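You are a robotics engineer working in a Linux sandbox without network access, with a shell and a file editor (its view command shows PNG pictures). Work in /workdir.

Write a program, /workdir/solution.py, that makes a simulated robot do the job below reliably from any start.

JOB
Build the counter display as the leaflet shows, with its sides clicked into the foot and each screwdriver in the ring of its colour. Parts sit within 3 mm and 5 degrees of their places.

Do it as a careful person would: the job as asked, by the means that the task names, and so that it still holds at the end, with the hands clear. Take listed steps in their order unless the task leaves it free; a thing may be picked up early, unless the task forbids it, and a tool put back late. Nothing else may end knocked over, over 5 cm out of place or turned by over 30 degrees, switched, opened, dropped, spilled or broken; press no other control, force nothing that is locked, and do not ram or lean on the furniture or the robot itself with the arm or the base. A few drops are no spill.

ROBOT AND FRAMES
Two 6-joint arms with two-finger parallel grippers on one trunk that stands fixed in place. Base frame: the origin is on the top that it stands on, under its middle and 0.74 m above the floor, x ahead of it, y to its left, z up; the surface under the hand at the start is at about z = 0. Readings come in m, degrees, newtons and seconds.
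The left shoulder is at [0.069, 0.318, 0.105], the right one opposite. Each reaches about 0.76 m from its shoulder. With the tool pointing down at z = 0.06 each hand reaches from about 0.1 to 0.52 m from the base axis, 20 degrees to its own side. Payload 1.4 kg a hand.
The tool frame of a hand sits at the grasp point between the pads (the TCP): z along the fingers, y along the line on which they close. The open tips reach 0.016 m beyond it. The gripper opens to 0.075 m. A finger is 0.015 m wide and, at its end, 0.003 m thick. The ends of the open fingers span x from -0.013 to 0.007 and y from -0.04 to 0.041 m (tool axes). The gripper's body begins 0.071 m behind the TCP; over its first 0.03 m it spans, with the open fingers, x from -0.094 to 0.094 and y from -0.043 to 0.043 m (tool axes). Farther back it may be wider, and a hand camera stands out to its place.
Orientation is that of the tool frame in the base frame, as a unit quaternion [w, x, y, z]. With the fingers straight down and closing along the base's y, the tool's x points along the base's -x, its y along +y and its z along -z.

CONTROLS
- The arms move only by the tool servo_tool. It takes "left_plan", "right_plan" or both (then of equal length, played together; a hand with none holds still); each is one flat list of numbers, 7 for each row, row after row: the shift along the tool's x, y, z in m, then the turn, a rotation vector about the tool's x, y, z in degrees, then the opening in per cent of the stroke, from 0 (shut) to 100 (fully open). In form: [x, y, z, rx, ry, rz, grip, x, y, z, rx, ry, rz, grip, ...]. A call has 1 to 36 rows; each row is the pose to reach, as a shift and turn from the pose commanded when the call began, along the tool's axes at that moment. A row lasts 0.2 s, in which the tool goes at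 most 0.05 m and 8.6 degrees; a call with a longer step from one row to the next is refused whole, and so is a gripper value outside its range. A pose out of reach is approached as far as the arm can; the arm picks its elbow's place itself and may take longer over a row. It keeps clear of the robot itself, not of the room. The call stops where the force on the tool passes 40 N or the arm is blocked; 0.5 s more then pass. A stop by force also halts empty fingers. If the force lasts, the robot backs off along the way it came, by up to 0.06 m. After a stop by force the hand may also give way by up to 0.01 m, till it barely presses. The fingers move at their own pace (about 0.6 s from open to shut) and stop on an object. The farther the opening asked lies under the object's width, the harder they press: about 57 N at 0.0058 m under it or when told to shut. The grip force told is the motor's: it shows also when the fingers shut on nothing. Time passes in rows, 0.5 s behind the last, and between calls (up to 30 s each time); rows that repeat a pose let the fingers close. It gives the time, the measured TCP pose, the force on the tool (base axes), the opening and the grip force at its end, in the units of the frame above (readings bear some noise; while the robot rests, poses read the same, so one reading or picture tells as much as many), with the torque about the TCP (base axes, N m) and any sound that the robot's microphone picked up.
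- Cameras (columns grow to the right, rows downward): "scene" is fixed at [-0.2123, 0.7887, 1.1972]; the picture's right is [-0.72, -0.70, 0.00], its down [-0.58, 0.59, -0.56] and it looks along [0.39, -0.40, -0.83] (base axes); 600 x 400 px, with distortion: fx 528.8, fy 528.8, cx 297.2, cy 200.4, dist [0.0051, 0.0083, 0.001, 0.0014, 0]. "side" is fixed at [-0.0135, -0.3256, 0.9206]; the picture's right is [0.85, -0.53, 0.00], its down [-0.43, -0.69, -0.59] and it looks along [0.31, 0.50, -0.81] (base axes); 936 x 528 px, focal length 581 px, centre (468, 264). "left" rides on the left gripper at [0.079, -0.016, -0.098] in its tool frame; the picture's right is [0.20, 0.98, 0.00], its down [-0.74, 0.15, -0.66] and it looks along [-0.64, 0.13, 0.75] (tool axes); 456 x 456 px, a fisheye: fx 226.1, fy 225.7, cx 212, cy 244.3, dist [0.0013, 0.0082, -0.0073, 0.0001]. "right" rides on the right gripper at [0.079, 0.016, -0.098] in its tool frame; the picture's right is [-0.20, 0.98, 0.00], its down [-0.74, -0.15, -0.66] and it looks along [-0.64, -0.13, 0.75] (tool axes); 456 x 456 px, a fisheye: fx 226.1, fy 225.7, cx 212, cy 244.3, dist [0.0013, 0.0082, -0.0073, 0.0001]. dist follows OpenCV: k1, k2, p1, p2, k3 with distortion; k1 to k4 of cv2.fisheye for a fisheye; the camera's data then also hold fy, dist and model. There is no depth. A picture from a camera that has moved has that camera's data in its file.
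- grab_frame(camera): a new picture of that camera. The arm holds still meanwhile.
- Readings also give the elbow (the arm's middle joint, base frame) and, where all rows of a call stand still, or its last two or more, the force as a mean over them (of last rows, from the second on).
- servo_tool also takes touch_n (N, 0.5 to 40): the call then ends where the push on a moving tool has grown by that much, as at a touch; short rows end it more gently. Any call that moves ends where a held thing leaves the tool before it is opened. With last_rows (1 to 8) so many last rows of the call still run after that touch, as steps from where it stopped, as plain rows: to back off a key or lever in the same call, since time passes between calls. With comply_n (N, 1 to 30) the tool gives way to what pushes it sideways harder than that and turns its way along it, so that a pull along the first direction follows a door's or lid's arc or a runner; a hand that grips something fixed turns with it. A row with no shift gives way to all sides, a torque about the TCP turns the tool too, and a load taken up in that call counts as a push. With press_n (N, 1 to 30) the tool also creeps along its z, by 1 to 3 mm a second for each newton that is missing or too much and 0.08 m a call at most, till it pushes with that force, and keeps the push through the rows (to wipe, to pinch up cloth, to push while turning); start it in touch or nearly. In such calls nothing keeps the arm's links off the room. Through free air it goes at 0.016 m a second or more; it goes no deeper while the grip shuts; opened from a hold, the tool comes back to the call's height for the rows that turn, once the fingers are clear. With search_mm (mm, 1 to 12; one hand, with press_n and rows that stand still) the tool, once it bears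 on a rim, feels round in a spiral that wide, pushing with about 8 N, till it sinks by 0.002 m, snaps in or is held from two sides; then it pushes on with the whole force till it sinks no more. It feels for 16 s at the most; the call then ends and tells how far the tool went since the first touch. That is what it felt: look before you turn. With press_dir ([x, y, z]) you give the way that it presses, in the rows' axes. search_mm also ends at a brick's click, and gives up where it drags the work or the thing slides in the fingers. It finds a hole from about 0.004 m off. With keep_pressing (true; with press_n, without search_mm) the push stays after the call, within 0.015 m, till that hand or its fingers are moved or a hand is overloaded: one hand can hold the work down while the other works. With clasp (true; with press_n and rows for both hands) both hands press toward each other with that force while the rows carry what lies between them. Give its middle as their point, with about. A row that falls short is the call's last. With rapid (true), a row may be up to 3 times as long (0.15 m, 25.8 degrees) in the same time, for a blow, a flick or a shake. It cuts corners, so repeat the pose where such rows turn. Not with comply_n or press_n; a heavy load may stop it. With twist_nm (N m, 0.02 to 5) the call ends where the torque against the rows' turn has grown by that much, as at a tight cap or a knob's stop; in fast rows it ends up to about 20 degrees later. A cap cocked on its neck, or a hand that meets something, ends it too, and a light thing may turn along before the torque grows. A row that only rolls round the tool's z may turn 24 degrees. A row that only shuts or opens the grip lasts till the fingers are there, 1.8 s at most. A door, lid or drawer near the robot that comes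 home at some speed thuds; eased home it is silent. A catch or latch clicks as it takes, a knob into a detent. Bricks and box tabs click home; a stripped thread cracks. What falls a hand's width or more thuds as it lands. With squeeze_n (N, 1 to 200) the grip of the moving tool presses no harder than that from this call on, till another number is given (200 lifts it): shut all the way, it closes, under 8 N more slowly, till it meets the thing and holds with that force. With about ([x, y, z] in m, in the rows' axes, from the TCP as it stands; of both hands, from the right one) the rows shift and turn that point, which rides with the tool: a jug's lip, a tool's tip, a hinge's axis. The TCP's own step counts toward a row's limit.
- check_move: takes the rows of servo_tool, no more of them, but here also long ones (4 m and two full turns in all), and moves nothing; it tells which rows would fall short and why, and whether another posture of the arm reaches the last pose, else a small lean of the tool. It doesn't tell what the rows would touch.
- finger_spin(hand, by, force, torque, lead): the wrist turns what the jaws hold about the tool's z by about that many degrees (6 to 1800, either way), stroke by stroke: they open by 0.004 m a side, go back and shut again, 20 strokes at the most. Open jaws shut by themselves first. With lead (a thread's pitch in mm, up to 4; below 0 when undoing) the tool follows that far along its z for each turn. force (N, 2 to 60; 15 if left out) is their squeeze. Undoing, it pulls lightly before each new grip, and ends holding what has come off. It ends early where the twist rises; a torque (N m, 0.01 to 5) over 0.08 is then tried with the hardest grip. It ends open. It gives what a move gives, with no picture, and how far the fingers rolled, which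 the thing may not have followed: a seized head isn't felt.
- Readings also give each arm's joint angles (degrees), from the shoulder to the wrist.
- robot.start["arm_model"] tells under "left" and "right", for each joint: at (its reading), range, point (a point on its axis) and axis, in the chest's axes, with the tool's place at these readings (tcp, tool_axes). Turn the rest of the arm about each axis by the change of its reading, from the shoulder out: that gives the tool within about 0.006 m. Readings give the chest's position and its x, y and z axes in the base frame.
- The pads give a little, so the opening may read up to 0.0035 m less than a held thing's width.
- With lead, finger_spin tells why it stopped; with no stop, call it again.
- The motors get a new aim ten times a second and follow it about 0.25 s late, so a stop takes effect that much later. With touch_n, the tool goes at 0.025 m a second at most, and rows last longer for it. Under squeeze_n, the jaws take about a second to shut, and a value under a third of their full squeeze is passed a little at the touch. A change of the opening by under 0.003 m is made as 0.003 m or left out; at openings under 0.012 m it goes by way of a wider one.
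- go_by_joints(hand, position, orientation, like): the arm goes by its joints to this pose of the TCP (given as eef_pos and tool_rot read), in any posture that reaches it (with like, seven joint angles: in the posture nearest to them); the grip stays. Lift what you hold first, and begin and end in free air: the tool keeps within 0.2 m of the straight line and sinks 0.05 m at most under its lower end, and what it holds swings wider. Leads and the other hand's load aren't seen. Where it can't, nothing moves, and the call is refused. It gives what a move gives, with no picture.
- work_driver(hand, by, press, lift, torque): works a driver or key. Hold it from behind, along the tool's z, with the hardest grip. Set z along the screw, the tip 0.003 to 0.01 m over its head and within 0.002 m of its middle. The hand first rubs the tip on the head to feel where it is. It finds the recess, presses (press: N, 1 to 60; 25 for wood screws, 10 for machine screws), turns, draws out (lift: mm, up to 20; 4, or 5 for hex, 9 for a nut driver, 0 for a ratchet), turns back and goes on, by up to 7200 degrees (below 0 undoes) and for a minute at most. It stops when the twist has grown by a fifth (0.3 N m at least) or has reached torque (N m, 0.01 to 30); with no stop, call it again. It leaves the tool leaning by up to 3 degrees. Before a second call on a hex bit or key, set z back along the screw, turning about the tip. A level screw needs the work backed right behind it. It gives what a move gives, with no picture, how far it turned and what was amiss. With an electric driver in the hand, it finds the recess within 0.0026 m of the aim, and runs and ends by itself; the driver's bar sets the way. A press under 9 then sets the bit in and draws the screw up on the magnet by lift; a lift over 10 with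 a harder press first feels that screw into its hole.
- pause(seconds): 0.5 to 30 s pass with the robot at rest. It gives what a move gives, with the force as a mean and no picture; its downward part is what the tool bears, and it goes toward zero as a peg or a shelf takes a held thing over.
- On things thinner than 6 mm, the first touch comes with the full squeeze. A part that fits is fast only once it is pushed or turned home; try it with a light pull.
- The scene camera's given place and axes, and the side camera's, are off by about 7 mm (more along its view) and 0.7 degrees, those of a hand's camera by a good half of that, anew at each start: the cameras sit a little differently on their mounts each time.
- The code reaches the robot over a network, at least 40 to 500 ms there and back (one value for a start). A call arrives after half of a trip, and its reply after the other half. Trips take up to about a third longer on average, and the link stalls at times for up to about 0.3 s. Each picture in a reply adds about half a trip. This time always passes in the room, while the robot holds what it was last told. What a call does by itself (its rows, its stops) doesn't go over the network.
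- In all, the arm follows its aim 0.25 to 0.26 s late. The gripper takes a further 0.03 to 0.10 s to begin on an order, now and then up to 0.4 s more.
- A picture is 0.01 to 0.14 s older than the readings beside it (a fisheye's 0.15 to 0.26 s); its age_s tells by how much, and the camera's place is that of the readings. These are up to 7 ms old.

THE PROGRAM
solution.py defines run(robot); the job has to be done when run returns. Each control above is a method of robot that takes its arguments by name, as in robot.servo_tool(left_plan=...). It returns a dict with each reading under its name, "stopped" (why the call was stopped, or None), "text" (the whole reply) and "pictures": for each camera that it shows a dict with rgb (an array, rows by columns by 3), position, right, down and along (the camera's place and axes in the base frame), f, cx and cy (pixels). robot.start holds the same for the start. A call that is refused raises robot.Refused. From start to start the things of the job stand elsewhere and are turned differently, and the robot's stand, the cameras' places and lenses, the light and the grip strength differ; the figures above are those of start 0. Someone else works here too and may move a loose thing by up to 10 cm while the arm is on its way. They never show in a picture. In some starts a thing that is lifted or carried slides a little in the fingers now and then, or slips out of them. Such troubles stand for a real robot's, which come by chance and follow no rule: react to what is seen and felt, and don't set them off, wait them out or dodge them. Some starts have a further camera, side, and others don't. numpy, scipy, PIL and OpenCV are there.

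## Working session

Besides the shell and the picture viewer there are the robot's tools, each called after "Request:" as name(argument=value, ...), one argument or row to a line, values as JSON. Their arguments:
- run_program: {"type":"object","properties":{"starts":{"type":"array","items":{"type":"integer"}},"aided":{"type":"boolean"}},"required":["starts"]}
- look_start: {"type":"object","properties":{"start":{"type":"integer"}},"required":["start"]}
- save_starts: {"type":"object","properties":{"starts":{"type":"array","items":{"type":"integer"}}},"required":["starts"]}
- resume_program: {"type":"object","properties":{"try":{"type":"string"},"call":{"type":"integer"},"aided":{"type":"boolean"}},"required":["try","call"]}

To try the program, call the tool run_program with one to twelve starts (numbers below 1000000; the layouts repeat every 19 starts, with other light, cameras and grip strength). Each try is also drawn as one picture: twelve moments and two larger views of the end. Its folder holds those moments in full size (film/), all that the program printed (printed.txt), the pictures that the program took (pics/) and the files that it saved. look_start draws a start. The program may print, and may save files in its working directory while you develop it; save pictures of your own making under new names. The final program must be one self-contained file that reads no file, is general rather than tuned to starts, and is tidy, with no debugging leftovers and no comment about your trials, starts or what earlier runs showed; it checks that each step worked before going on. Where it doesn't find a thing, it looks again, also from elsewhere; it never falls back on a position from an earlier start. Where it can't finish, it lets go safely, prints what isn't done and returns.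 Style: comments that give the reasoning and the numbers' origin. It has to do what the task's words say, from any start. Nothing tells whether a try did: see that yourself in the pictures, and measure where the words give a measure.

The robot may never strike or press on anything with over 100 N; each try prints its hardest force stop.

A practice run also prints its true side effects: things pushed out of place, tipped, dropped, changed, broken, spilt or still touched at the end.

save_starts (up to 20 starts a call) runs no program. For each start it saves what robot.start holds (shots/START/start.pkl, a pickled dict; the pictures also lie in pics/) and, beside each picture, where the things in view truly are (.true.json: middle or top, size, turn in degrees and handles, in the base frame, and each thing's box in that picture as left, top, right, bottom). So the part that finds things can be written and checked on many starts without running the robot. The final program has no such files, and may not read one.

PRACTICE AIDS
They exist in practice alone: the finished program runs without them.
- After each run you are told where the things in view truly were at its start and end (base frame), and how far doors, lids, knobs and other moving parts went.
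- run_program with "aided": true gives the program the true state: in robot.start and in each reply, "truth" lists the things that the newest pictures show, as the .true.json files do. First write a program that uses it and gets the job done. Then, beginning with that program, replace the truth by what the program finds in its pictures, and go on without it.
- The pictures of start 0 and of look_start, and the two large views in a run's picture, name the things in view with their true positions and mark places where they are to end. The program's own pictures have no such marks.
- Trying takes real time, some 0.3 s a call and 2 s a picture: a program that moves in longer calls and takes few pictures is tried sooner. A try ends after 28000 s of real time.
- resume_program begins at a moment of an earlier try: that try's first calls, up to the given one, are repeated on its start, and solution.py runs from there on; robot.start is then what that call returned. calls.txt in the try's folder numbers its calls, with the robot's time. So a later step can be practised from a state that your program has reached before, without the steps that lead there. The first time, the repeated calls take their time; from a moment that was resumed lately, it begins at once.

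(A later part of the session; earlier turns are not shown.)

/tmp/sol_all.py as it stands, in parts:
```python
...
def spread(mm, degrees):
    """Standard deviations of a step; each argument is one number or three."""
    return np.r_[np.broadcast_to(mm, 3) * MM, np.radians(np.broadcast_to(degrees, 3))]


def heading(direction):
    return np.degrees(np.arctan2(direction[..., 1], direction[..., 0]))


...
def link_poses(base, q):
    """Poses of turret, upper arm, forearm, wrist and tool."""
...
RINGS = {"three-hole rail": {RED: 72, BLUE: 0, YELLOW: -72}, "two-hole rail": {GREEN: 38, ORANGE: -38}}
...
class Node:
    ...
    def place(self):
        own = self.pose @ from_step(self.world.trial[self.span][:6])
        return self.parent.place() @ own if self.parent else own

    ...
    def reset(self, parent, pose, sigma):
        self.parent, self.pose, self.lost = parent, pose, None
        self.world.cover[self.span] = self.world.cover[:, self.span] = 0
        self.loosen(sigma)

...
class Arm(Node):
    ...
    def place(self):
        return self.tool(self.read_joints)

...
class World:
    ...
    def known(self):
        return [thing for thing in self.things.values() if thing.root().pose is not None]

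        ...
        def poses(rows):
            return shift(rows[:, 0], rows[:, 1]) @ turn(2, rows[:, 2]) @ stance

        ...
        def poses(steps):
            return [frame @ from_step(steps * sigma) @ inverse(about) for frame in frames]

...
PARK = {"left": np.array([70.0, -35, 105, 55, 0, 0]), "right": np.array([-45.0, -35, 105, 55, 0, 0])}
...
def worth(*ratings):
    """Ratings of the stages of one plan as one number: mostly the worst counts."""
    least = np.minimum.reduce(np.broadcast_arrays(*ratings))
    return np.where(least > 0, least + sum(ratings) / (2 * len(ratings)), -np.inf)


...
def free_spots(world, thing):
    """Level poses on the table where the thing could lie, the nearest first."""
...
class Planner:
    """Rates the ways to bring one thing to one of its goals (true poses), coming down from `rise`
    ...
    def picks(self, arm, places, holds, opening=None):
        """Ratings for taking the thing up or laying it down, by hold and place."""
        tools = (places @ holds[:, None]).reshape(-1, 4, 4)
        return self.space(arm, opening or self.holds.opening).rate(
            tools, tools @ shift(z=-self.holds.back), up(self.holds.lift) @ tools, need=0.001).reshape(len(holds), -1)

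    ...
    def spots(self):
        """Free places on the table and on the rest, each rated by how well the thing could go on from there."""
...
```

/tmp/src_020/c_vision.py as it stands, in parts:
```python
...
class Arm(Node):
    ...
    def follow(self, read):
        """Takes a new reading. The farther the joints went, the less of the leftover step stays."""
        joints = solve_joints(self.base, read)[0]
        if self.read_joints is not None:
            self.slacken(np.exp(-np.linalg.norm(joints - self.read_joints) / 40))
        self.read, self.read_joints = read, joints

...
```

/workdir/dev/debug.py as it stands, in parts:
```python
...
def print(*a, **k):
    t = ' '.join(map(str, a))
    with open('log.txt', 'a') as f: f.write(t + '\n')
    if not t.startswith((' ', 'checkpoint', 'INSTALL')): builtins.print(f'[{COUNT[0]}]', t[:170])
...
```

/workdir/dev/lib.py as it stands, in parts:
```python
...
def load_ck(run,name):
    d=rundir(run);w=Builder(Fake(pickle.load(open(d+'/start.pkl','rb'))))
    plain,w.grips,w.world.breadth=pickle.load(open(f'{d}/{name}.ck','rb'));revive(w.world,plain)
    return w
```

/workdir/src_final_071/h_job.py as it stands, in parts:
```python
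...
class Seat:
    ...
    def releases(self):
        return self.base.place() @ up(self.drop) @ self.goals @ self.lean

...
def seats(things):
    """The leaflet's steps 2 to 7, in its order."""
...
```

```bash
cd /workdir; cat src/f_grasps.py; diff src_final_071/b_shapes.py src/b_shapes.py
```

```text
# ---------------------------------------------------------------------------------------------
# Ways to hold each part, and the choice among them
# ---------------------------------------------------------------------------------------------

TIP_REACH, TIP_FRONT = 0.016, 0.007   # the fingers' ends in the tool's z and x
LENS = (0.079, 0, -0.098)             # the hand's camera in the tool's axes
LET_GO = 0.011                        # so much wider than a thing the fingers open to lay it down
GOOD = 0.35   # a rating (see Space.rate) that leaves room for the errors of a real grip
BUILD_X, BUILD_HEADING = 0.33, -4   # the foot's x and heading at which the arms reach all of the display best


class Holds:
    """Tool poses in a thing's axes, each with a cost. `width` is the thing's between the pads,
    `opening` the fingers' on the way in, `lift` how far up it is free, `back` how far the hand
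    draws back till the fingers are clear of it."""

    def __init__(self, poses, costs, width, opening, lift, back):
        self.poses, self.costs = poses, costs
        self.width, self.opening, self.lift, self.back = width, opening, lift, back


def tilted(degrees):
    """Fingers down, then tilted toward +x; the camera is on the side of -x."""
    return turn(1, -degrees) @ DOWN


def tip_depth(tilt):
    """How far the fingers' ends lie under the TCP."""
    return TIP_REACH * np.cos(np.radians(tilt)) + TIP_FRONT * np.abs(np.sin(np.radians(tilt)))


def foot_holds():
    """By the 15 mm wall between a slot and the end. 11 mm deep, the finger in the slot is 6 mm thick."""
    end, way, tilt = grid([-1, 1], [0, 180], [-30, -15, 0, 15, 30])
    poses = shift(0, end * 0.1225, 0.015 + tip_depth(tilt)) @ turn(2, way) @ tilted(tilt)
    return Holds(poses, np.abs(tilt) / 100, 0.015, 0.021, 0.0, 0.03)


def side_holds():
    """By the upper step, right over the tab, so that the push for the click goes straight."""
    x, z, tilt = grid([-0.005, 0.003, 0.012, 0.02], [0.08, 0.088, 0.096], np.arange(10, 56, 5))
    costs = np.abs(tilt - 30) / 60 + np.abs(x) * 10 + (z > 0.09) * 0.15
    return Holds(shift(x, 0, z) @ tilted(tilt), costs, 0.009, 0.032, 0.03, 0.04)


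def rail_holds(lower, narrow=False, ends=False):
    """Across its width, with the tips just over the table. The lower rail ends 10 mm before the upper
    one, where a finger is 12 to 18 mm thick: it is taken less deep, with the fingers' thick backs raised.
    The narrow holds get into a gap of 10 mm."""
    y, way, tilt = grid(np.arange(-5 - 2 * ends, 6 + 2 * ends) * 0.015, [-90, 90],
                        [-5, 5, 15, 25] if lower else np.arange(-30, 41, 10))
    # Gripped a little toward the camera's far end, both slots are in the picture.
    costs = np.abs(y + 0.015 * np.sign(way)) * 8 + np.abs(tilt) / (40 if lower else 100)
    poses = shift(0, y, (0.006 if lower or narrow else 0.003) + tip_depth(tilt)) @ turn(2, way) @ tilted(tilt)
    return Holds(poses, costs, 0.04, 0.045 if narrow else 0.058, 0.025, 0.025)


def sign_holds():
    """By its upper edge or its ends. Off the middle, its weight twists it in the pads."""
    y, z, way, tilt = grid(np.arange(-0.11, 0.111, 0.02), [0.058, 0.078, 0.098], [-90, 90], np.arange(-30, 101, 10))
    # The fingers reach at most 45 mm in over an edge, and don't lie along one.
    along = np.sign(way) * np.sin(np.radians(tilt))
    depth = np.minimum((0.11 - z) / np.maximum(np.cos(np.radians(tilt)), 1e-3), (0.13 + y * np.sign(along)) / (np.abs(along) + 1e-3))
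    keep = (depth < 0.045) & ((z < 0.09) | (np.abs(tilt) < 75))
    return Holds((shift(0, y, z) @ turn(2, way) @ tilted(tilt))[keep], np.abs(y[keep]) * 3, 0.005, 0.032, 0.042, 0.06)


def astride(shape, places, opening):
    """Tool poses astride a lying driver at these places along it, with the tips 2 mm over the table.
    Beside something tall the hand also leans sideways. Gives each one's place, tilt and lean, too."""
    along, way, tilt, lean = grid(places, [0, 180], [-46, -33, -20, -10, 0, 10, 20, 27, 33, 46], [0, -13, 13, -26, 26])
    height = 0.002 + tip_depth(tilt) * np.cos(np.radians(lean)) + (opening / 2 + 0.002) * np.abs(np.sin(np.radians(lean)))
    lying = (shift(-along, 0, 0.0125) @ turn(0, lean) @ turn(1, -tilt)
             @ up((height - 0.0125) / np.cos(np.radians(tilt))) @ turn(2, way) @ DOWN)
    return inverse(shape.stances[0][0]) @ lying, along, tilt, lean


def driver_holds(shape):
    """By the handle's thick part, across the corners that stand out as it lies. The steepest tilts
    are for the very end of an arm's reach."""
    poses, along, tilt, lean = astride(shape, [0.031] if shape.butt < 0.08 else [0.055, 0.071], 0.044)
    # The fingers should point toward the tip, so that the hand slopes down when the driver is
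    # upright, and the handle should not hide the shaft from the hand's camera.
    eyes = carry(poses, LENS)
    covered = np.clip(0.0125 * eyes[:, 2] / (eyes[:, 0] - 0.0125) / shape.shaft, 0, 1)
    costs = (np.abs(tilt - 23) / 100 + np.abs(along - 0.55 * shape.butt) * 5 + np.abs(lean) / 25 + 0.5 * covered ** 2
             + (np.abs(tilt) > 40) + (np.abs(lean) > 20))
    return Holds(poses, costs, 0.027, 0.044, 0.03, 0.035)


def shaft_holds(shape):
    """For a driver whose handle lies against something: beside the thin shaft there is room for the
    fingers. They stay 2 mm off the handle, and behind the blade."""
    poses, along, tilt, lean = astride(shape, -np.arange(0.014, shape.shaft - 0.012, 0.012)[:4], 0.016)
    spheres = arm_spheres(0.016)[-1]
    clear = (box_distance(carry(poses, spheres[:, :3]) - shape.boxes[0, 0], shape.boxes[0, 1]) - spheres[:, 3]).min(1) > 0.002
    return Holds(poses[clear], (np.abs(tilt) / 100 + np.abs(lean) / 50 - 5 * along)[clear], 0.0055, 0.016, 0.03, 0.035)


def holds_for(thing, narrow=False):
    if thing.name in DRIVERS:
        return shaft_holds(thing.shape) if narrow else driver_holds(thing.shape)
    if thing.name in RINGS:
        # The very ends are for a rail that is hemmed in, or to leave room for a second change of hands.
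        from_below = isinstance(thing.parent, Arm) and thing.pose[2, 2] > 0
        return rail_holds(thing.name == "two-hole rail" and not thing.shape.overturned, narrow, narrow or from_below)
    return sign_holds() if thing.name == "sign" else side_holds()


def up(height):
    return shift(z=height)


def worth(*ratings):
    """Ratings of the stages of one plan as one number: mostly the worst counts."""
    least = np.minimum.reduce(np.broadcast_arrays(*ratings))
    return np.where(least > 0, least + sum(ratings) / (2 * len(ratings)), -np.inf)


def footprint(thing, levels):
    """Points round a thing that lies on each of these level poses, just clear of what it lies on."""
    outline = np.unique(carry(thing.shape.stances[0][0], thing.shape.skin(0.02))[:, :2].round(4), axis=0)
    return carry(levels, np.c_[outline, np.full(len(outline), 0.013)])


def floor_room(world, points, ignore):
    """The room round each set of points in a stack, the arms left aside."""
    return Space(world, world.arms["left"], 0, ignore=ignore, others=False).distance(points, np.zeros(points.shape[1]))


def free_spots(world, thing):
    """Level poses on the table where the thing could lie, the nearest first."""
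    rng, count = world.rng, 1500
    level = thing.place() @ inverse(thing.shape.stances[0][0])
    here = [*level[:2, 3], heading(level[:3, 0])]
    low, high = [0.095, world.breadth[0], -np.inf], [0.48, world.breadth[1], np.inf]
    rows = np.vstack([np.clip(here + rng.normal(size=(count, 3)) * [0.05, 0.05, 20], low, high),
                      rng.uniform([*low[:2], here[2] - 180], [*high[:2], here[2] + 180], (count, 3))])
    rows = rows[np.argsort(np.linalg.norm((rows - here) * [1, 1, 0.002], axis=1))]
    levels = shift(rows[:, 0], rows[:, 1]) @ turn(2, rows[:, 2])
    return levels[floor_room(world, footprint(thing, levels), [thing]) > 0.012]


def turning_way(world):
    """A way for the foot to slide till it faces the robot: to a pivot, round it, and on to where the
    arms can build. Gives its poses, and for each loose part in that way the poses where it could lie."""
    foot, rng, count = world.things["foot"], world.rng, 3000
    loose = [thing for thing in world.known() if thing.name in (*RINGS, *DRIVERS)]
    here = np.tile([*foot.place()[:2, 3], heading(foot.place()[:3, 0])], (count, 1))
    pivot = here + rng.normal(size=(count, 3)) * [0.04, 0.04, 0]
    end = np.minimum(pivot, 0.38) * [0, 1, 0] + [BUILD_X, 0, BUILD_HEADING] + rng.normal(size=(count, 3)) * [0.012, 0.02, 2]
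    corners = [here, pivot, np.c_[pivot[:, :2], end[:, 2]], end]
    rows = np.concatenate([np.linspace(a, b, steps + 1, axis=1)[:, 1:] for a, b, steps in
                           zip(corners, corners[1:], (3, int(abs(here[0, 2]) / 10) + 1, 3))], 1)
    ways = shift(rows[..., 0], rows[..., 1]) @ turn(2, rows[..., 2])
    points = footprint(foot, ways).reshape(count, -1, 3)
    room = floor_room(world, points, [foot, *loose])
    gaps = np.array([thing.distance(points).min(1) for thing in loose])
    blocking = gaps < 0.004
    length = sum(np.linalg.norm((b - a)[:, :2], axis=1) for a, b in zip(corners, corners[1:]))
    # A part that has to be laid aside counts as much as 25 mm of room.
    scores = (np.minimum(room, np.where(blocking, FAR, gaps).min(0)) + room - 0.025 * blocking.sum(0)
              - 0.05 * length - 0.2 * np.abs(end[:, 0] - BUILD_X) - (room < 0.004))
    spots = {thing: free_spots(world, thing) for thing in loose}
    for _ in range(40):
        best, asides = scores.argmax(), {}
        if room[best] < 0.004:
            break
        way = np.concatenate([[foot.place()], ways[best]])
        for thing, blocks in zip(loose, blocking):
            if blocks[best]:
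                swept = carry(way[0] @ inverse(way), footprint(thing, spots[thing]).reshape(-1, 3))
                clear = foot.distance(swept).min(0).reshape(len(spots[thing]), -1).min(1, initial=FAR) > 0.015
                asides[thing] = spots[thing][clear][:30] @ thing.shape.stances[0][0]
                scores[blocks] -= 0.003 * (not clear.any())
        if all(map(len, asides.values())):
            return way, asides
        scores[best] = -1
    raise Trouble("there is no room to turn the foot")


class Planner:
    """Rates the ways to bring one thing to one of its goals (true poses), coming down from `rise`
    over it. Where no hold serves from end to end, a panel changes hands, and a rail or a driver is
    laid down on the way and taken anew."""

    def __init__(self, world, thing, goals, rise, ignore=(), narrow=False):
        self.world, self.thing, self.holds = world, thing, holds_for(thing, narrow)
        self.goals, self.rise, self.ignore = goals, rise, [thing, *ignore]
        self.arms = list(world.arms.values())
        self.fits = self.clear_of_itself()
        # By arm and hold: how it would do at the best of the goals.
        self.wanted = np.array([np.minimum(self.places(arm, self.holds.poses).max(1), self.fits) for arm in self.arms])

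    def space(self, arm, width, **options):
        return Space(self.world, arm, width, others=False, **{"ignore": [self.thing], **options})

    def places(self, arm, holds):
        """Ratings by hold and goal."""
        tools = (self.goals @ holds[:, None]).reshape(-1, 4, 4)
        space = self.space(arm, self.holds.width + 0.008, ignore=self.ignore)
        return space.rate(up(self.rise) @ tools, tools, up(self.rise / 2) @ tools,
                          tools @ shift(z=-self.holds.back)).reshape(len(holds), -1)

    def picks(self, arm, places, holds, opening=None):
        """Ratings for taking the thing up or laying it down, by hold and place."""
        tools = (places @ holds[:, None]).reshape(-1, 4, 4)
        return self.space(arm, opening or self.holds.opening).rate(
            tools, tools @ shift(z=-self.holds.back), up(self.holds.lift) @ tools, need=0.001).reshape(len(holds), -1)

    def clear_of_itself(self):
        """Ratings of the room between the hand's body and the thing, by hold."""
        spheres = self.space(self.arms[0], self.holds.opening).spheres[-1]
        spheres, boxes = spheres[spheres[:, 2] < -0.07], self.thing.shape.boxes
        points = carry(self.holds.poses, spheres[:, :3])[:, :, None] - boxes[:, 0]
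        return np.minimum(((box_distance(points, boxes[:, 1]).min(2) - spheres[:, 3]).min(1) - 0.002) / 0.008, 1)

    def pick(self):
        """The arm and hold to take the thing with. Holds like those tried before come last."""
        holds, costs = self.holds, np.tile(self.holds.costs, (len(self.arms), 1))
        for arm, hold in self.thing.tried:
            far, turned = gap(hold, holds.poses)
            costs[self.arms.index(arm)] += 0.08 + 0.25 * np.exp(-(far / 0.03) ** 2 - (turned / 15) ** 2)
        picks = np.array([np.minimum(self.picks(arm, self.thing.place(), holds.poses)[:, 0], self.fits) for arm in self.arms])
        scores = worth(picks, self.wanted) - costs
        if self.thing.tried or np.minimum(picks, self.wanted).flat[scores.argmax()] < GOOD:
            onward = self.relayed() if self.thing.name in IN_REST else self.set_aside(picks)
            later = np.where(self.wanted > 0, holds.costs, np.inf).min()   # the last hold is still to be paid for
            scores = np.maximum(scores, worth(picks, onward) - costs - later - 0.5)
        if not np.isfinite(scores.max()):
            raise Trouble(f"no hand can take the {self.thing.name} where it is")
        arm, hold = np.unravel_index(scores.argmax(), scores.shape)
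        return self.arms[arm], holds.poses[hold]

    def set_aside(self, picks):
        """Ratings by arm and hold for laying the thing on a better spot."""
        spots, ratings = self.spots()
        onward = np.zeros(picks.shape)
        for k, arm in enumerate(self.arms):
            best = np.argsort(self.holds.costs - worth(picks[k]))[:20]
            onward[k, best] = np.minimum(self.picks(arm, spots, self.holds.poses[best]), ratings).max(1, initial=0)
        return onward

    def spots(self):
        """Free places on the table and on the rest, each rated by how well the thing could go on from there."""
        world, thing, holds, rng = self.world, self.thing, self.holds, self.world.rng
        on_rest = (world.things["rest"].place() @ shift(rng.uniform(-0.06, 0.06, 60), rng.uniform(-0.03, 0.06, 60), REST_TOP * MM)
                   @ turn(2, rng.choice([0, 180], 60) + rng.uniform(-20, 20, 60)))
        on_table = free_spots(world, thing)
        spots = np.concatenate([on_table[::len(on_table) // 250 + 1],
                                on_rest[floor_room(world, footprint(thing, on_rest), [thing]) > 0.012]]) @ thing.shape.stances[0][0]
        ratings = np.zeros(len(spots))
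        for arm, wanted in zip(self.arms, self.wanted):
            best = np.argsort(holds.costs - worth(wanted))[:12]
            picks = np.minimum(self.picks(arm, spots, holds.poses[best]), wanted[best, None])
            ratings = np.maximum(ratings, (picks / (1 + 0.7 * holds.costs[best, None])).max(0))
        order = np.argsort(-ratings)[:100]
        return spots[order], ratings[order]

    def spot(self):
        """Where the hand that holds the thing should lay it down."""
        (spots, ratings), arm = self.spots(), self.thing.parent
        # If the thing has slid deeper between the fingers, it drops the last millimetres.
        scores = worth(self.picks(arm, up(0.005) @ spots, inverse(self.thing.pose)[None], arm.width + LET_GO)[0],
                       np.maximum(ratings, 0.01))
        if not len(spots) or not np.isfinite(scores.max()):
            raise Trouble(f"no place to lay the {self.thing.name} down")
        return spots[scores.argmax()]

    def relayed(self):
        """Ratings by arm and hold for bringing the thing to a goal through one or two changes of hand."""
        holds = self.holds
        apart = np.minimum(hands_apart(holds.poses, holds.poses), self.fits) * (1 - 0.5 * holds.costs)
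        once = np.minimum(apart, self.wanted[::-1, None]).max(2)
        return np.maximum(once, 0.6 * np.minimum(apart, once[::-1, None]).max(2))

    def offers(self, taker):
        """The holds with which a hand may take the thing over, and how well it could go on with each."""
        return self.holds.poses, np.maximum(self.wanted, 0.6 * self.relayed())[self.arms.index(taker)]

    def meeting(self, giver, taker):
        """The posture in which one hand should hold the thing out, and the other's hold."""
        world, holds, given = self.world, self.holds, inverse(self.thing.pose)
        offered, onward = self.offers(taker)
        scores = worth(onward, self.fits, hands_apart(given[None], offered)[0]) - holds.costs
        centre = np.array([0.32, 0, 0.28])
        postures = postures_toward(giver, centre, 40000)
        poses = giver.tool(postures) @ self.thing.pose
        middles = carry(poses, self.thing.shape.boxes[:, 0].mean(0))
        keep = np.flatnonzero((np.abs(middles - centre) < [0.12, 0.18, 0.12]).all(1))[:1500]
        stages = [poses[keep] @ given @ shift(z=-back) for back in (0, holds.back)]
        keep = keep[self.space(giver, holds.opening, load=(self.thing, self.thing.pose)).rate(*stages, need=0.02) > 0.8]
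        for hold in offered[np.argsort(-scores)[:min(30, np.isfinite(scores).sum())]]:
            stages = [poses[keep] @ hold @ shift(z=-back) for back in (0, holds.back + 0.02)]
            rated = self.space(taker, holds.opening).rate(*stages, need=0.02)
            for j in np.argsort(-rated)[:min(6, (rated > 0.8).sum())]:
                space = Space(world, taker, holds.opening, other_joints=postures[keep[j]], ignore=[self.thing])
                if space.rate(*(stage[[j]] for stage in stages), need=0.008)[0] > 0.5:
                    return postures[keep[j]], hold
        raise Trouble(f"no way to hand the {self.thing.name} over")


class Turner(Planner):
    """Plans for an overturned rail: the other hand has to get at it from the far side. Its goals are
    that hand's holds; those for the lower rail tilt least, so what suits them suits both rails."""

    def __init__(self, world, rail):
        super().__init__(world, rail, OVER @ rail_holds(lower=True).poses, 0)

    def places(self, arm, holds):
        return hands_apart(holds, self.goals)

    def offers(self, taker):
        return OVER @ self.holds.poses, self.fits


def hands_apart(first, second):
    """Ratings of the room between two hands on one part, for each pair of holds."""
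    x, z, radii = np.array([(-2, 4, 15), (-15, -22, 24), (-30, -48, 36), (-72, -72, 28), (-15, -80, 26),
                            (-44, -120, 33), (-44, -166, 38), (30, -126, 15), (79, -105, 30)]).T * MM
    centres = np.c_[x, 0 * x, z]
    points = carry(second, centres).astype(np.float32)
    gaps = [(np.linalg.norm(points[:, :, None] - own, axis=-1) - radii - radii[:, None]).min((1, 2))
            for own in carry(first, centres).astype(np.float32)]
    # The wrists can't turn far enough for hands that point right at each other.
    facing = np.degrees(np.arccos(np.clip(first[:, :3, 2] @ second[:, :3, 2].T, -1, 1)))
    return np.minimum(np.minimum((np.array(gaps) - 0.015) / 0.025, (135 - facing) / 25), 1)


def postures_toward(arm, point, count):
    """Random postures, clear of the joints' limits, that reach roughly toward a point."""
    joints = arm.world.rng.uniform([-55, -40, 30, -40, -60, -100], [55, 70, 140, 80, 60, 100], (count, 6))
    joints[:, 0] += heading(point - arm.base[:3, 3])
    return joints[arm.room(joints) > 6]


def plan_view(world, arm, points, facing, others=(None,)):
    """A posture from which the hand's camera shows the points from near by, as nearly against the
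    direction `facing` as it can, and clear of these postures of the other arm. Gives a score, too."""
    spaces = [Space(world, arm, arm.width, other_joints=joints, berth=0.01) for joints in others]
    room = join(*(other.boxes() for other in world.arms.values() if other is not arm), world.boxes())
    joints, views = postures_toward(arm, points.mean(0), 20000), [(0, arm.read_joints)]
    for scatter in (8, 4, 0):
        eyes = arm.tool(joints) @ arm.camera.pose
        local = carry(inverse(eyes), points)
        distance = np.linalg.norm(local, axis=-1)
        square = np.clip(unit(eyes[:, :3, 3] - points.mean(0)) @ facing, 0, 0.9)
        scores = square ** 2 / np.maximum(distance.mean(1), 0.2) * ((local[..., 2] / distance).min(1) > 0.68)
        best = np.argsort(-scores * (arm.room(joints) > 6))[:800]
        for space in spaces:
            best = best[space.clearance(joints[best]) > FAR - MM]
        views += [(scores[k] * (1 - hidden(eyes[k, :3, 3], points, join(room, arm.boxes(joints[k]))).mean()) ** 4, joints[k])
                  for k in best[:120]]
        views.sort(key=lambda view: -view[0])
        joints = np.repeat([view[1] for view in views[:10]], 200, 0)
        joints = joints + scatter * world.rng.normal(size=joints.shape)
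    return views[0]
22a23
>         self.overturned = False          # a rail that shows its underside
134a136,146
>     return shape
> 
> 
> OVER = shift(z=RAIL_TOP * MM) @ turn(1, 180)   # from a rail's axes to those of its underside, and back
> 
> 
> def overturned_rail_shape():
>     """A rail that lies on its rings, in the axes of its plain underside. Its ends look alike."""
>     shape = rail_shape({})
>     shape.overturned = True
>     shape.probe([-12, 12], [y for rings in RINGS.values() for y in rings.values()], RAIL_TOP, WOOD)
```

```bash
cd /workdir; cat src/g_handling.py; cat dev/t140.py
```

```text
# ---------------------------------------------------------------------------------------------
# Taking and placing parts
# ---------------------------------------------------------------------------------------------

SLIDE = spread((4.5, 0.6, 4.5), (1.2, 4.5, 1.2))   # in the tool's axes: a held thing slides along the pads
EMPTY = 0.002   # shut fingers read less than this; on the thinnest part they read 0.004 m


class Handler(Worker):
    def park(self, arm):
        if np.abs(arm.read_joints - PARK[arm.name]).max() > 5:
            self.travel(arm, PARK[arm.name])

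    def other(self, arm):
        return next(each for each in self.arms.values() if each is not arm)

    def go(self, arm, tool):
        self.travel(arm, self.posture(arm, tool))

    def behind(self, arm, tool, back, more):
        """The pose that lies `back` behind a tool pose, or `more` farther if there is room."""
        far = tool @ shift(z=-back - more)
        return far if self.space(arm).rate(far[None], need=0.01)[0] > 0 else tool @ shift(z=-back)

    def watch(self, arm, *wanted):
        """Looks, and follows what has been moved on the table: the wanted things, or what they stand
        on, and whatever else is not where it was."""
        picture, sights = self.look(arm.name)
        roots = [thing.root() for thing in wanted]
        roots += [thing.root() for thing, sight in sights.items()
                  if sight.share > 0.4 and borne_out(sights.values(), thing.root()) < 0.55]
        moved = [root for root in dict.fromkeys(roots) if root.shape and root.name != "leaflet"
                 and self.world.find_near(picture, root, sights.values())]
        return self.look(arm.name, picture) if moved else (picture, sights)

    def viewpoints(self, *targets):
        """Brings the empty hands, the best view first, to where they see one of the targets (points
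        and the direction that they face). Yields the arm and the target's number each time."""
        views = [(*plan_view(self.world, arm, *target), arm, k)
                 for arm in self.arms.values() if not self.held(arm) for k, target in enumerate(targets)]
        for score, joints, arm, k in sorted(views, key=lambda view: -view[0]):
            if score > 0:
                self.park(self.other(arm))
                self.travel(arm, joints)
                yield arm, k

    def examine(self, arms, thing, sigma, about=np.eye(4)):
        """Looks with each of these hands at a thing that may be off by `sigma` about a frame in its
        axes. Gives the sights of each picture."""
        def looks(pictures):
            for arm, picture in zip(arms, pictures):
                if thing.parent in self.arms.values() and not (thing.shape.flat and thing.parent is arm):
                    thing.loosen(sigma / 3, about)
                yield self.look(arm.name, picture) if picture else self.watch(arm)

        views = list(looks([None] * len(arms)))
        own = [sights[thing] for _, sights in views if thing in sights and not sights[thing].edge_on]
        if own and self.world.refit(own, sigma, about):
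            views = list(looks([picture for picture, _ in views]))
        return [sights.values() for _, sights in views]

    def inspect(self, arm, *helpers):
        """Looks at a held thing, which may have slid in the pads, and at what lies round it. The
        hand's own camera sees the pads edge-on, so a helping hand's has the last word."""
        thing = self.held(arm)
        if arm.width < EMPTY:
            raise Trouble(f"the {thing.name} is not in the hand")
        return self.examine([arm, *helpers], thing, SLIDE, inverse(thing.pose))

    def sweep(self, thing):
        """Looks for a missing thing with the fixed cameras and from above, first from the postures
        nearest to where it was."""
        last, mark = thing.lost[:3, 3], 0
        views = [(self.arms[hand], np.array(joints, float)) for sweeps in SWEEPS for hand in HANDS for joints in sweeps[hand]]

        def off_centre(view):
            eye = view[0].tool(view[1]) @ view[0].camera.pose
            local = carry(inverse(eye), last)
            return np.linalg.norm(local) * (2 - unit(local)[2]) ** 3

        for name in self.world.cameras:
            if name not in HANDS and thing.name not in DRIVERS:
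                mark = self.world.find(self.look(name)[0], thing, *TABLE, mark)
        for arm, joints in sorted(views, key=off_centre):
            if not self.held(arm) and self.space(arm, others=False).clearance(joints[None])[0] > TRAVEL_GAP:
                self.park(self.other(arm))
                self.travel(arm, joints)
                picture, sights = self.watch(arm)
                if thing in sights and sights[thing].share > 0.5 and borne_out(sights.values(), thing) > 0.7:
                    thing.lost = None   # only the view had been poor
                    return
                found = self.world.find(picture, thing, *TABLE, mark)
                if found > SURE or found == mark > 0:
                    return
                mark = found

    def search(self, thing):
        """Finds a missing thing. A rail may have turned over in a fall, so then its other face is looked for."""
        self.sweep(thing)
        if thing.lost is not None and thing.name in RINGS:
            before, thing.parent, thing.pose = (thing.parent, thing.pose, thing.shape), None, None
            thing.shape = rail_shape(RINGS[thing.name]) if thing.shape.overturned else overturned_rail_shape()
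            self.sweep(thing)
            if thing.lost is not None:
                thing.parent, thing.pose, thing.shape = before
        if thing.lost is not None:
            raise Trouble(f"the {thing.name} is nowhere to be seen")

    def reach(self, arm, thing, hold, holds):
        """Brings the open fingers round a thing, with a look at each stage. Gives up, with False,
        if the thing turns out to lie elsewhere."""
        planned = thing.place()

        def tool(back):
            return thing.place() @ hold @ shift(z=-back)

        self.grip(arm, holds.opening)
        self.go(arm, self.behind(arm, tool(0), holds.back, 0.05))
        thing.loosen(spread(1, 0.5))
        if thing.parent is self.other(arm):
            self.inspect(thing.parent, arm)
        for back, last in ((holds.back, False), (0, False), (0, True)):
            if borne_out(self.watch(arm, thing)[1].values(), thing) < 0.25:
                if thing.parent is not self.other(arm):
                    thing.root().lose()
                raise Trouble(f"the {thing.name} is not where it was")
            moved, turned = gap(planned, thing.place())
            if moved > 0.015 or turned > 10:
                if last:
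                    self.move(arm, arm.place() @ shift(z=-holds.back), 0.01)
                return False
            self.move(arm, tool(back), 0.0012 if last else min((holds.opening - holds.width) / 5, 0.003), pace=0.008)
        return True

    def clamp(self, arm, thing, hold, holds):
        """Shuts the fingers. They centre the thing and turn it flat to their pads."""
        slip = to_step(inverse(arm.place()) @ thing.place() @ hold) * [1, 0, 1, 0, 1, 0]
        self.grip(arm, 0)
        if arm.width < EMPTY or abs(arm.width - holds.width) > 0.004:   # the pads give up to 3.5 mm
            self.grip(arm, holds.opening)
            raise Trouble(f"the fingers missed the {thing.name}")
        thing.reset(arm, from_step(slip) @ inverse(hold), np.zeros(6))
        thing.loosen(spread((0.5, 0.4, 0.5), (0.7, 0.5, 0.7)), inverse(thing.pose))

    def take(self, thing, planner):
        """Picks a thing up. Where the open fingers have no room, a narrow hold fetches it out to a free spot."""
        try:
            arm, hold = planner.pick()
        except Trouble:
            if thing.name in IN_REST or planner.wanted.max() <= 0:
                raise
            planner = Planner(self.world, thing, planner.spots()[0][:30], planner.holds.lift, narrow=True)
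            arm, hold = planner.pick()
        self.park(self.other(arm))
        thing.tried.append((arm, hold))
        if not self.reach(arm, thing, hold, planner.holds):
            thing.tried.pop()
            return
        support = thing.parent
        self.clamp(arm, thing, hold, planner.holds)
        start = arm.place()
        try:
            self.move(arm, up(planner.holds.lift) @ start, 0.006, pace=0.006)
        except HeldUp:   # it is wedged or hooked, and to pull on would drag along what it stands in
            self.bear(arm, start)
            thing.attach(support)
            self.grip(arm, planner.holds.opening)
            self.move(arm, start @ shift(z=-planner.holds.back), 0.005, pace=0.008)
            raise
        self.inspect(arm)

    def hold_out(self, thing, planner):
        """Holds a thing out to the other hand. Gives both hands, and the hold that is offered."""
        giver, taker = thing.parent, self.other(thing.parent)
        joints, hold = planner.meeting(giver, taker)
        self.park(taker)
        self.travel(giver, joints)
        self.inspect(giver)
        return giver, taker, hold

    def hand_over(self, thing, planner):
        giver, taker, hold = self.hold_out(thing, planner)
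        if self.reach(taker, thing, hold, planner.holds):
            self.clamp(taker, thing, hold, planner.holds)
            self.grip(giver, planner.holds.opening)
            self.move(giver, giver.place() @ shift(z=-planner.holds.back - 0.02), 0.01)
            self.inspect(taker)
            self.park(giver)

    def lay_down(self, thing, spot, holds):
        """Puts a held thing on the table or on the rest."""
        arm = thing.parent

        def tool(height):
            return up(height) @ spot @ inverse(thing.pose)

        self.go(arm, tool(holds.lift))
        self.inspect(arm)
        self.move(arm, tool(0.006), pace=0.006)
        self.bear(arm, tool(-0.001), pace=0.002)
        self.grip(arm, arm.width + LET_GO)
        stance, sigma = thing.shape.stances[0]
        thing.loosen(spread(1.5, 3))
        thing.settle(up(spot[2, 3] - stance[2, 3]) @ stance, sigma)
        self.move(arm, arm.place() @ shift(z=-holds.back), 0.005, pace=0.008)
        self.watch(arm, thing)

    def change_hold(self, thing, planner):
        """A panel changes hands. Anything else is laid down, but a rail changes hands too if it can't be."""
        if thing.name not in IN_REST:
            try:
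                spot = planner.spot()
            except Trouble:
                if thing.name not in RINGS or thing.shape.overturned:
                    raise
            else:
                return self.lay_down(thing, spot, planner.holds)
        self.hand_over(thing, planner)

    def show_rings(self, rail, planner):
        """Shows an overturned rail's rings to the other hand, which tells its ends apart. From then on
        it counts as a plain case of a hold that doesn't serve."""
        _, viewer, hold = self.hold_out(rail, planner)
        self.go(viewer, self.behind(viewer, rail.place() @ hold, planner.holds.back + 0.02, 0.04))
        picture, shape, ways = self.look(viewer.name)[0], rail_shape(RINGS[rail.name]), OVER @ turn(2, np.array([0, 180]))
        values = picture.probe(shape, rail.place() @ ways, viewer.camera.place(), self.world.arm_boxes())[0]
        if np.ptp(values) < 0.2:   # one outer ring in full view makes a difference of 0.5 or more
            raise Trouble(f"the rings of the {rail.name} can't be made out")
        rail.turn_over(ways[values.argmax()])
        rail.shape = shape

    def obtain(self, thing, goals, rise, ignore=()):
        """Gets a thing into a hand that can bring it to one of its goals, which a function gives, as
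        they may move. Tells which."""
        for _ in range(8):
            for root in (self.things["foot"], thing.root()):
                if root.lost is not None:
                    self.search(root)
            overturned = thing.shape.overturned
            planner = Turner(self.world, thing) if overturned else Planner(self.world, thing, goals(), rise, ignore)
            if thing.parent not in self.arms.values():
                self.take(thing, planner)
                continue
            ratings = planner.places(thing.parent, inverse(thing.pose)[None])[0]
            if overturned and ratings.max() > GOOD:
                self.show_rings(thing, planner)
            elif not overturned and ratings.max() > 0.05:
                return ratings.argmax()
            else:
                self.change_hold(thing, planner)
        raise Trouble(f"found no hold that brings the {thing.name} to its place")

    def recover(self):
        """After a trouble: notes what has left the hands, and draws them away from what they may touch."""
        for arm in self.arms.values():
            self.play(arm, [arm.aim] * 3)   # fingers that have just lost a thing take 0.6 s to shut
            thing = self.held(arm)
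            if thing and arm.width < EMPTY:
                thing.lose(fallen=True)
            if not self.held(arm) and self.grips[arm.name] == 0:
                self.grip(arm, arm.width + 0.012)
            rise, back = grid([0, 0.025, 0.05], [0] if self.held(arm) else [0, 0.04])
            ways = up(rise) @ arm.place() @ shift(z=-back)
            joints, room = arm.solve(ways)
            gaps = np.minimum(self.space(arm).clearance(joints), 0.015) - 0.01 * (rise + back)
            best = np.argmax(np.where(room > 0, gaps, -1))
            if best:
                with contextlib.suppress(Trouble):   # the step's own way out may still be free
                    self.move(arm, ways[best], 0.012, pace=0.006)
exec(open('/workdir/dev/lib.py').read())
for run,ck in (('070_start198','second'),('070_start190','second'),('070_start163','second'),('070_start167','second'),('070_start168','second')):
  for name in RINGS:
   for end in (0,180):
    w=load_ck(run,ck); rail=w.things[name]; rail.shape=overturned_rail_shape(); seat=next(s for s in w.seats if s.part is rail)
    if name=='two-hole rail': w.seats[2].part.reset(w.seats[2].base,w.seats[2].goal,spread(.2,.1))
    for a in w.arms.values(): a.follow(link_poses(a.base,PARK[a.name])[-1])
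    t=time.time(); p=Turner(w.world,rail); out=[run,name,end]
    try:
        arm,hold=p.pick(); out+=['pick',arm.name,hold[1,3].round(3),hold[1,2].round(2),p.places(arm,hold[None]).max().round(2)]
        rail.reset(arm,inverse(hold),spread(1,1))
        q,h=Turner(w.world,rail).meeting(arm,w.other(arm))
        rail.turn_over(OVER@turn(2,end)); rail.shape=rail_shape(RINGS[name])
        for k in range(4):
            p=Planner(w.world,rail,seat.releases(),seat.rise,seat.ignore); r=p.places(rail.parent,inverse(rail.pose)[None]).max()
            if r>.05: out+=['GOAL',r.round(2)]; break
            try: out+=['spot',p.spot()[:3,3]]; break
            except Trouble: pass
            q,h=p.meeting(rail.parent,w.other(rail.parent)); out+=['hand',h[1,3].round(3),h[1,2].round(2)]
            rail.reset(w.other(rail.parent),inverse(h),spread(1,1))
    except Trouble as e: out+=['TROUBLE',e]
    print(*out,round(time.time()-t,1))
```

```bash
cd /workdir; cat > dev/t141.py <<'EOF'
exec(open('/workdir/dev/lib.py').read())
for run,ck in (('070_start198','second'),('070_start168','second')):
  for name in RINGS:
    w=load_ck(run,ck); rail=w.things[name]; seat=next(s for s in w.seats if s.part is rail)
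    if name=='two-hole rail': w.seats[2].part.reset(w.seats[2].base,w.seats[2].goal,spread(.2,.1))
    for a in w.arms.values(): a.follow(link_poses(a.base,PARK[a.name])[-1])
    print(run,name,{t.name:(t.place()[:2,3].round(2).tolist(),round(heading(t.place()[:3,0]))) for t in w.world.known()}, w.world.breadth)
    p=Planner(w.world,rail,seat.releases(),seat.rise,seat.ignore)
    print('wanted',p.wanted.max(1))
    t=time.time()
    lv=free_spots(w.world,rail); spots=lv@rail.shape.stances[0][0]
    print(len(spots))
    holds=p.holds
    best=np.argsort(holds.costs-worth(p.wanted[0]))[:12]
    L=np.minimum(p.picks(p.arms[0],spots,holds.poses[best]),p.wanted[0][best,None]).max(0)
    ok=spots[L>0.1]; print('left can go on from',len(ok),time.time()-t)
    ok=ok[np.argsort(ok[:,1,3])][:40]
    print(np.c_[ok[:,:2,3].round(2),[round(heading(o[:3,0])) for o in ok]][:10])
    R=p.picks(p.arms[1],ok,holds.poses)
    print('right holds',(R.max(1)>0.1).sum(),'of',len(R),'spots',(R.max(0)>0.1).sum(),time.time()-t)
EOF
python3 dev/t141.py; cat src/h_job.py | sed -n 1,140p
```

```text
070_start198 three-hole rail {'foot': ([0.32, 0.37], 7), 'rest': ([0.31, 0.1], 9), 'leaflet': ([0.51, 0.33], -1), 'sign': ([0.32, 0.03], 99), 'first side': ([0.31, 0.48], 7), 'second side': ([0.34, 0.26], 7), 'three-hole rail': ([0.46, 0.36], 6), 'two-hole rail': ([0.09, 0.49], 24), 'yellow driver': ([0.39, 0.56], -73), 'blue driver': ([0.37, 0.71], 84), 'red driver': ([0.39, 0.63], -68), 'orange driver': ([0.23, 0.69], 34), 'green driver': ([0.22, 0.56], 22)} (np.float64(0.033280239174276485), np.float64(0.7104665657349382))
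wanted [ 0.83 -0.75]
196
left can go on from 195 1.2096583843231201
[[ 0.47  0.26  3.  ]
 [ 0.48  0.27 -3.  ]
 [ 0.48  0.28 -3.  ]
 [ 0.48  0.28 -3.  ]
 [ 0.48  0.29 -4.  ]
 [ 0.45  0.3   8.  ]
 [ 0.46  0.3   6.  ]
 [ 0.48  0.3   1.  ]
 [ 0.48  0.31 -2.  ]
 [ 0.45  0.31  8.  ]]
right holds 0 of 176 spots 0 1.2371764183044434
070_start198 two-hole rail {'foot': ([0.32, 0.37], 7), 'rest': ([0.31, 0.1], 9), 'leaflet': ([0.51, 0.33], -1), 'sign': ([0.32, 0.03], 99), 'first side': ([0.31, 0.48], 7), 'second side': ([0.34, 0.26], 7), 'three-hole rail': ([0.33, 0.37], 7), 'two-hole rail': ([0.09, 0.49], 24), 'yellow driver': ([0.39, 0.56], -73), 'blue driver': ([0.37, 0.71], 84), 'red driver': ([0.39, 0.63], -68), 'orange driver': ([0.23, 0.69], 34), 'green driver': ([0.22, 0.56], 22)} (np.float64(0.033280239174276485), np.float64(0.7104665657349382))
wanted [ 1.   -0.75]
871
left can go on from 858 1.494340419769287
[[   0.18    0.38    2.  ]
 [   0.18    0.39 -174.  ]
 [   0.17    0.39   -2.  ]
 [   0.15    0.4     2.  ]
 [   0.14    0.4    16.  ]
 [   0.14    0.4    23.  ]
 [   0.14    0.41   14.  ]
 [   0.17    0.41   12.  ]
 [   0.14    0.41   13.  ]
 [   0.15    0.41    8.  ]]
right holds 0 of 88 spots 0 1.5088062286376953
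070_start168 three-hole rail {'foot': ([0.35, 0.35], -4), 'rest': ([0.35, 0.08], 12), 'leaflet': ([0.53, 0.37], 1), 'sign': ([0.37, 0.01], 102), 'first side': ([0.36, 0.46], -3), 'second side': ([0.34, 0.24], -4), 'three-hole rail': ([0.48, 0.37], -4), 'two-hole rail': ([0.2, 0.35], 15), 'yellow driver': ([0.37, 0.55], -74), 'blue driver': ([0.39, 0.68], -73), 'red driver': ([0.38, 0.63], -38), 'orange driver': ([0.14, 0.68], -19), 'green driver': ([0.19, 0.55], 6)} (np.float64(0.008672607037454108), np.float64(0.676559680757849))
wanted [ 1.   -0.73]
159
left can go on from 157 1.0653321743011475
[[   0.15    0.17 -176.  ]
 [   0.48    0.34    7.  ]
 [   0.48    0.34    7.  ]
 [   0.48    0.34   -1.  ]
 [   0.48    0.34   -1.  ]
 [   0.48    0.34    2.  ]
 [   0.48    0.34    0.  ]
 [   0.48    0.34   -2.  ]
 [   0.46    0.34   -5.  ]
 [   0.46    0.34   -7.  ]]
right holds 16 of 176 spots 1 1.1503756046295166
070_start168 two-hole rail {'foot': ([0.35, 0.35], -4), 'rest': ([0.35, 0.08], 12), 'leaflet': ([0.53, 0.37], 1), 'sign': ([0.37, 0.01], 102), 'first side': ([0.36, 0.46], -3), 'second side': ([0.34, 0.24], -4), 'three-hole rail': ([0.36, 0.35], -4), 'two-hole rail': ([0.2, 0.35], 15), 'yellow driver': ([0.37, 0.55], -74), 'blue driver': ([0.39, 0.68], -73), 'red driver': ([0.38, 0.63], -38), 'orange driver': ([0.14, 0.68], -19), 'green driver': ([0.19, 0.55], 6)} (np.float64(0.008672607037454108), np.float64(0.676559680757849))
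wanted [ 1.   -0.73]
507
left can go on from 229 1.0998518466949463
[[  0.13   0.1  -23.  ]
 [  0.14   0.11 173.  ]
 [  0.11   0.12 -10.  ]
 [  0.14   0.13 164.  ]
 [  0.16   0.13 151.  ]
 [  0.17   0.15 150.  ]
 [  0.15   0.15 161.  ]
 [  0.14   0.18 -37.  ]
 [  0.18   0.19 154.  ]
 [  0.15   0.2   -8.  ]]
right holds 71 of 88 spots 15 1.225266695022583
# ---------------------------------------------------------------------------------------------
# The job
# ---------------------------------------------------------------------------------------------

WEIGHT = 1.2   # N, about each part's; so much is handed to its seat before the fingers open


class Seat:
    """Where a part goes. `goals` are its equally good final poses in the base part's axes, `points`
    those of its points that enter the openings, `entry` the height over the goal at which they meet
    the rims, `play` the clearance there in x and y (m), and `loose` how far off it may come to rest
    once it is in. It is let go `drop` over the goal, leaning by `lean`; the hand may brush `ignore`."""

    def __init__(self, part, base, goals, points, entry, play, loose, drop=0.0, lean=0, ignore=()):
        self.part, self.base, self.goals = part, base, np.reshape(goals, (-1, 4, 4))
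        self.points, self.entry, self.play, self.loose = np.array(points, float), entry, np.array(play), loose
        self.drop, self.lean, self.ignore, self.goal = drop, turn(1, lean), ignore, self.goals[0]
        self.rise = entry + 0.015 - drop   # from so far over its release the part comes straight down
        self.arm = self.hand = None        # the arm that brings it, and the hand's pose that was planned
        self.misses, self.done = 0, False

    def releases(self):
        return self.base.place() @ up(self.drop) @ self.goals @ self.lean

    def offsets(self):
        """How far the entering points are off their final places, in the base part's axes."""
        return carry(inverse(self.base.place()) @ self.part.place(), self.points) - carry(self.goal, self.points)

    def astray(self):
        """Whether the part is too far off. The job allows 3 mm, but a picture may be wrong by 1 mm,
        so less is allowed where nothing holds the part: upward, and along the sign's forks."""
        offsets = self.offsets()
        return (np.abs(offsets).max() > 0.003 or offsets[:, 2].max() > 0.002
                or (self.part.name == "sign" and abs(offsets[:, 1].mean()) > 0.0016))

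    def pushed_along(self, sight):
        """Follows a sign that has been pushed along its forks, and gives whether that is by about
        3 mm or more. Its printed border can pass for its end, so here colours count, not edges."""
        poses = shift(y=np.linspace(-0.015, 0.015, 61)) @ self.goal
        contrast = sight.contrast(inverse(sight.picture.camera.place()) @ self.base.place() @ poses)
        if contrast.max() > contrast[30] + 7:   # the background alone makes a difference of up to 4
            self.part.reset(self.base, poses[contrast.argmax()], self.loose)
        return np.abs(self.offsets()).max() > 0.0028

    def needs_fetching(self):
        """Not so if the part was let go there, or slipped out right over its place: then a look comes first."""
        part = self.part
        if part.pose is None:
            return self.arm is None or gap(part.lost, self.base.place() @ self.goal)[0] > self.entry + 0.03
        return part.parent is not self.base or (part.name == "sign" and part.lost is None and self.astray())

    def tool(self, height, spot=(0, 0)):
        """The hand's pose that holds the part this high over its goal."""
        return self.base.place() @ shift(*spot, height) @ self.goal @ self.lean @ inverse(self.part.pose)


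ENDS = [(0, -SIDE_Y * MM, 0), (0, SIDE_Y * MM, 0)]


def side_seat(side, base, goal):
    return Seat(side, base, goal, [(0, 0, -TAB_DEPTH * MM)], TAB_DEPTH * MM, (0.0025, 0.0005), spread(1, 1))


def rest_seat(panel, rest):
    """A panel's own slot in the rest."""
    if panel.name != "sign":
        return side_seat(panel, rest, IN_REST[panel.name])
    goal = IN_REST["sign"]
    return Seat(panel, rest, goal @ turn(2, np.array([0, 180])), ENDS, REST_TOP * MM - goal[2, 3], (0.003, 0.001), spread(2, 2))


def seats(things):
    """The leaflet's steps 2 to 7, in its order."""
    foot = things["foot"]
    out = [side_seat(things[name], foot, shift(0, y * MM, FOOT_TOP * MM))
           for name, y in (("first side", SIDE_Y), ("second side", -SIDE_Y))]
    # For the rear finger to clear the upper rail, the lower one leans forward. At 8 degrees its
    # slots take up to 9 mm of the tenons; it is let go at 6 and slides down the rest by itself.
    out += [Seat(things[name], foot, shift(x * MM, 0, (FOOT_TOP + z) * MM), ENDS, TENON_HEIGHT * MM,
                 (0.0015, 0.0005), spread((0.4, 0.4, 4), (1.5, 1, 0.1)), *way)
            for (name, (x, z)), way in zip(STEPS.items(), [(), (0.01, -8, [things["three-hole rail"]])])]
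    out.append(Seat(things["sign"], foot, shift(FORK_X * MM, 0, (FOOT_TOP + FORK_BOTTOM) * MM) @ turn(2, np.array([0, 180])),
                    ENDS, (POST_TOP - FORK_BOTTOM) * MM, (0.0015, 0.01), spread((0.3, 4, 0.3), (0.1, 1, 0.1))))
    for name, colour in DRIVERS.items():
        rail, shaft = next(rail for rail in RINGS if colour in RINGS[rail]), things[name].shape.shaft
        goals = shift(0, RINGS[rail][colour] * MM, RAIL_TOP * MM) @ turn(2, np.arange(0, 360, 10))
        out.append(Seat(things[name], things[rail], goals, [(0, 0, -shaft)], shaft, (0.002, 0.002), spread(1, (2, 2, 8))))
    return out


class Builder(Handler):
    def __init__(self, robot):
        super().__init__(robot)
        self.seats = seats(self.things)
        self.friction = 4.0   # N, a first guess for sliding the foot

    def face_front(self):
        """Finds the foot's front: pale lettering runs 60 mm either way from the middle of that face."""
        foot = self.things["foot"]
        y, z = grid(np.arange(-115, 116, 5.0), [10, 13, 16])
        face, middle, ends = np.c_[np.full(len(y), -66.0), y, z] * MM, np.abs(y) < 55, np.abs(y) > 75
        flips = (0, 180)
        for arm, k in self.viewpoints(*((carry(pose, face[::8]), -pose[:3, 0]) for pose in foot.place() @ turn(2, flips))):
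            picture = self.watch(arm, foot)[0]
            eye, points = arm.camera.place(), carry(foot.place() @ turn(2, flips[k]), face)
            pixels = picture.pixels(carry(inverse(eye), points))
            seen = picture.within(pixels) & ~hidden(eye[:3, 3], points, join(self.world.boxes(), self.world.arm_boxes()))
            green = sample(picture.rgb, pixels[None])[0, :, 1]   # purple has little of it
            if min((seen & middle).sum(), (seen & ends).sum()) > 12:
                paler = green[seen & middle].mean() / np.median(green[seen & ends])
                foot.turn_over(turn(2, flips[k] + 180 * (paler < 1.3)))
                return
        raise Trouble("the foot's front can't be seen")

    def slide(self, way):
        """Pinches the foot and slides it along a way, as far as one hold serves and the foot follows."""
        foot, holds, arms = self.things["foot"], foot_holds(), list(self.arms.values())
        tools = (way @ holds.poses[:, None]).reshape(-1, 4, 4)
        ratings = np.array([Space(self.world, arm, holds.opening, ignore=[foot], others=False).rate(
            tools, tools @ shift(z=-holds.back)).reshape(-1, len(way)) for arm in arms])
        counts = np.logical_and.accumulate(ratings > GOOD, -1).sum(-1)
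        k, j = np.unravel_index((counts - 20 * holds.costs + ratings.mean(-1) - 99 * (counts < 3)).argmax(), counts.shape)
        arm, hold = arms[k], holds.poses[j]
        if counts[k, j] < 3:
            raise Trouble("no hand can slide the foot")
        self.park(self.other(arm))
        if not self.reach(arm, foot, hold, holds):
            return
        self.grip(arm, 0)
        for poses in np.array_split(way[1:counts[k, j]], counts[k, j] // 3):
            if abs(arm.width - holds.width) > 0.005:
                break
            foot.attach(arm)
            try:
                for pose in poses:
                    self.drag(arm, pose, hold)
                self.bear(arm, arm.place())
            finally:
                arm.loosen(2 * SLOP)   # what is left of the pull bends the arm
                foot.loosen(spread(2, 3), hold)
```

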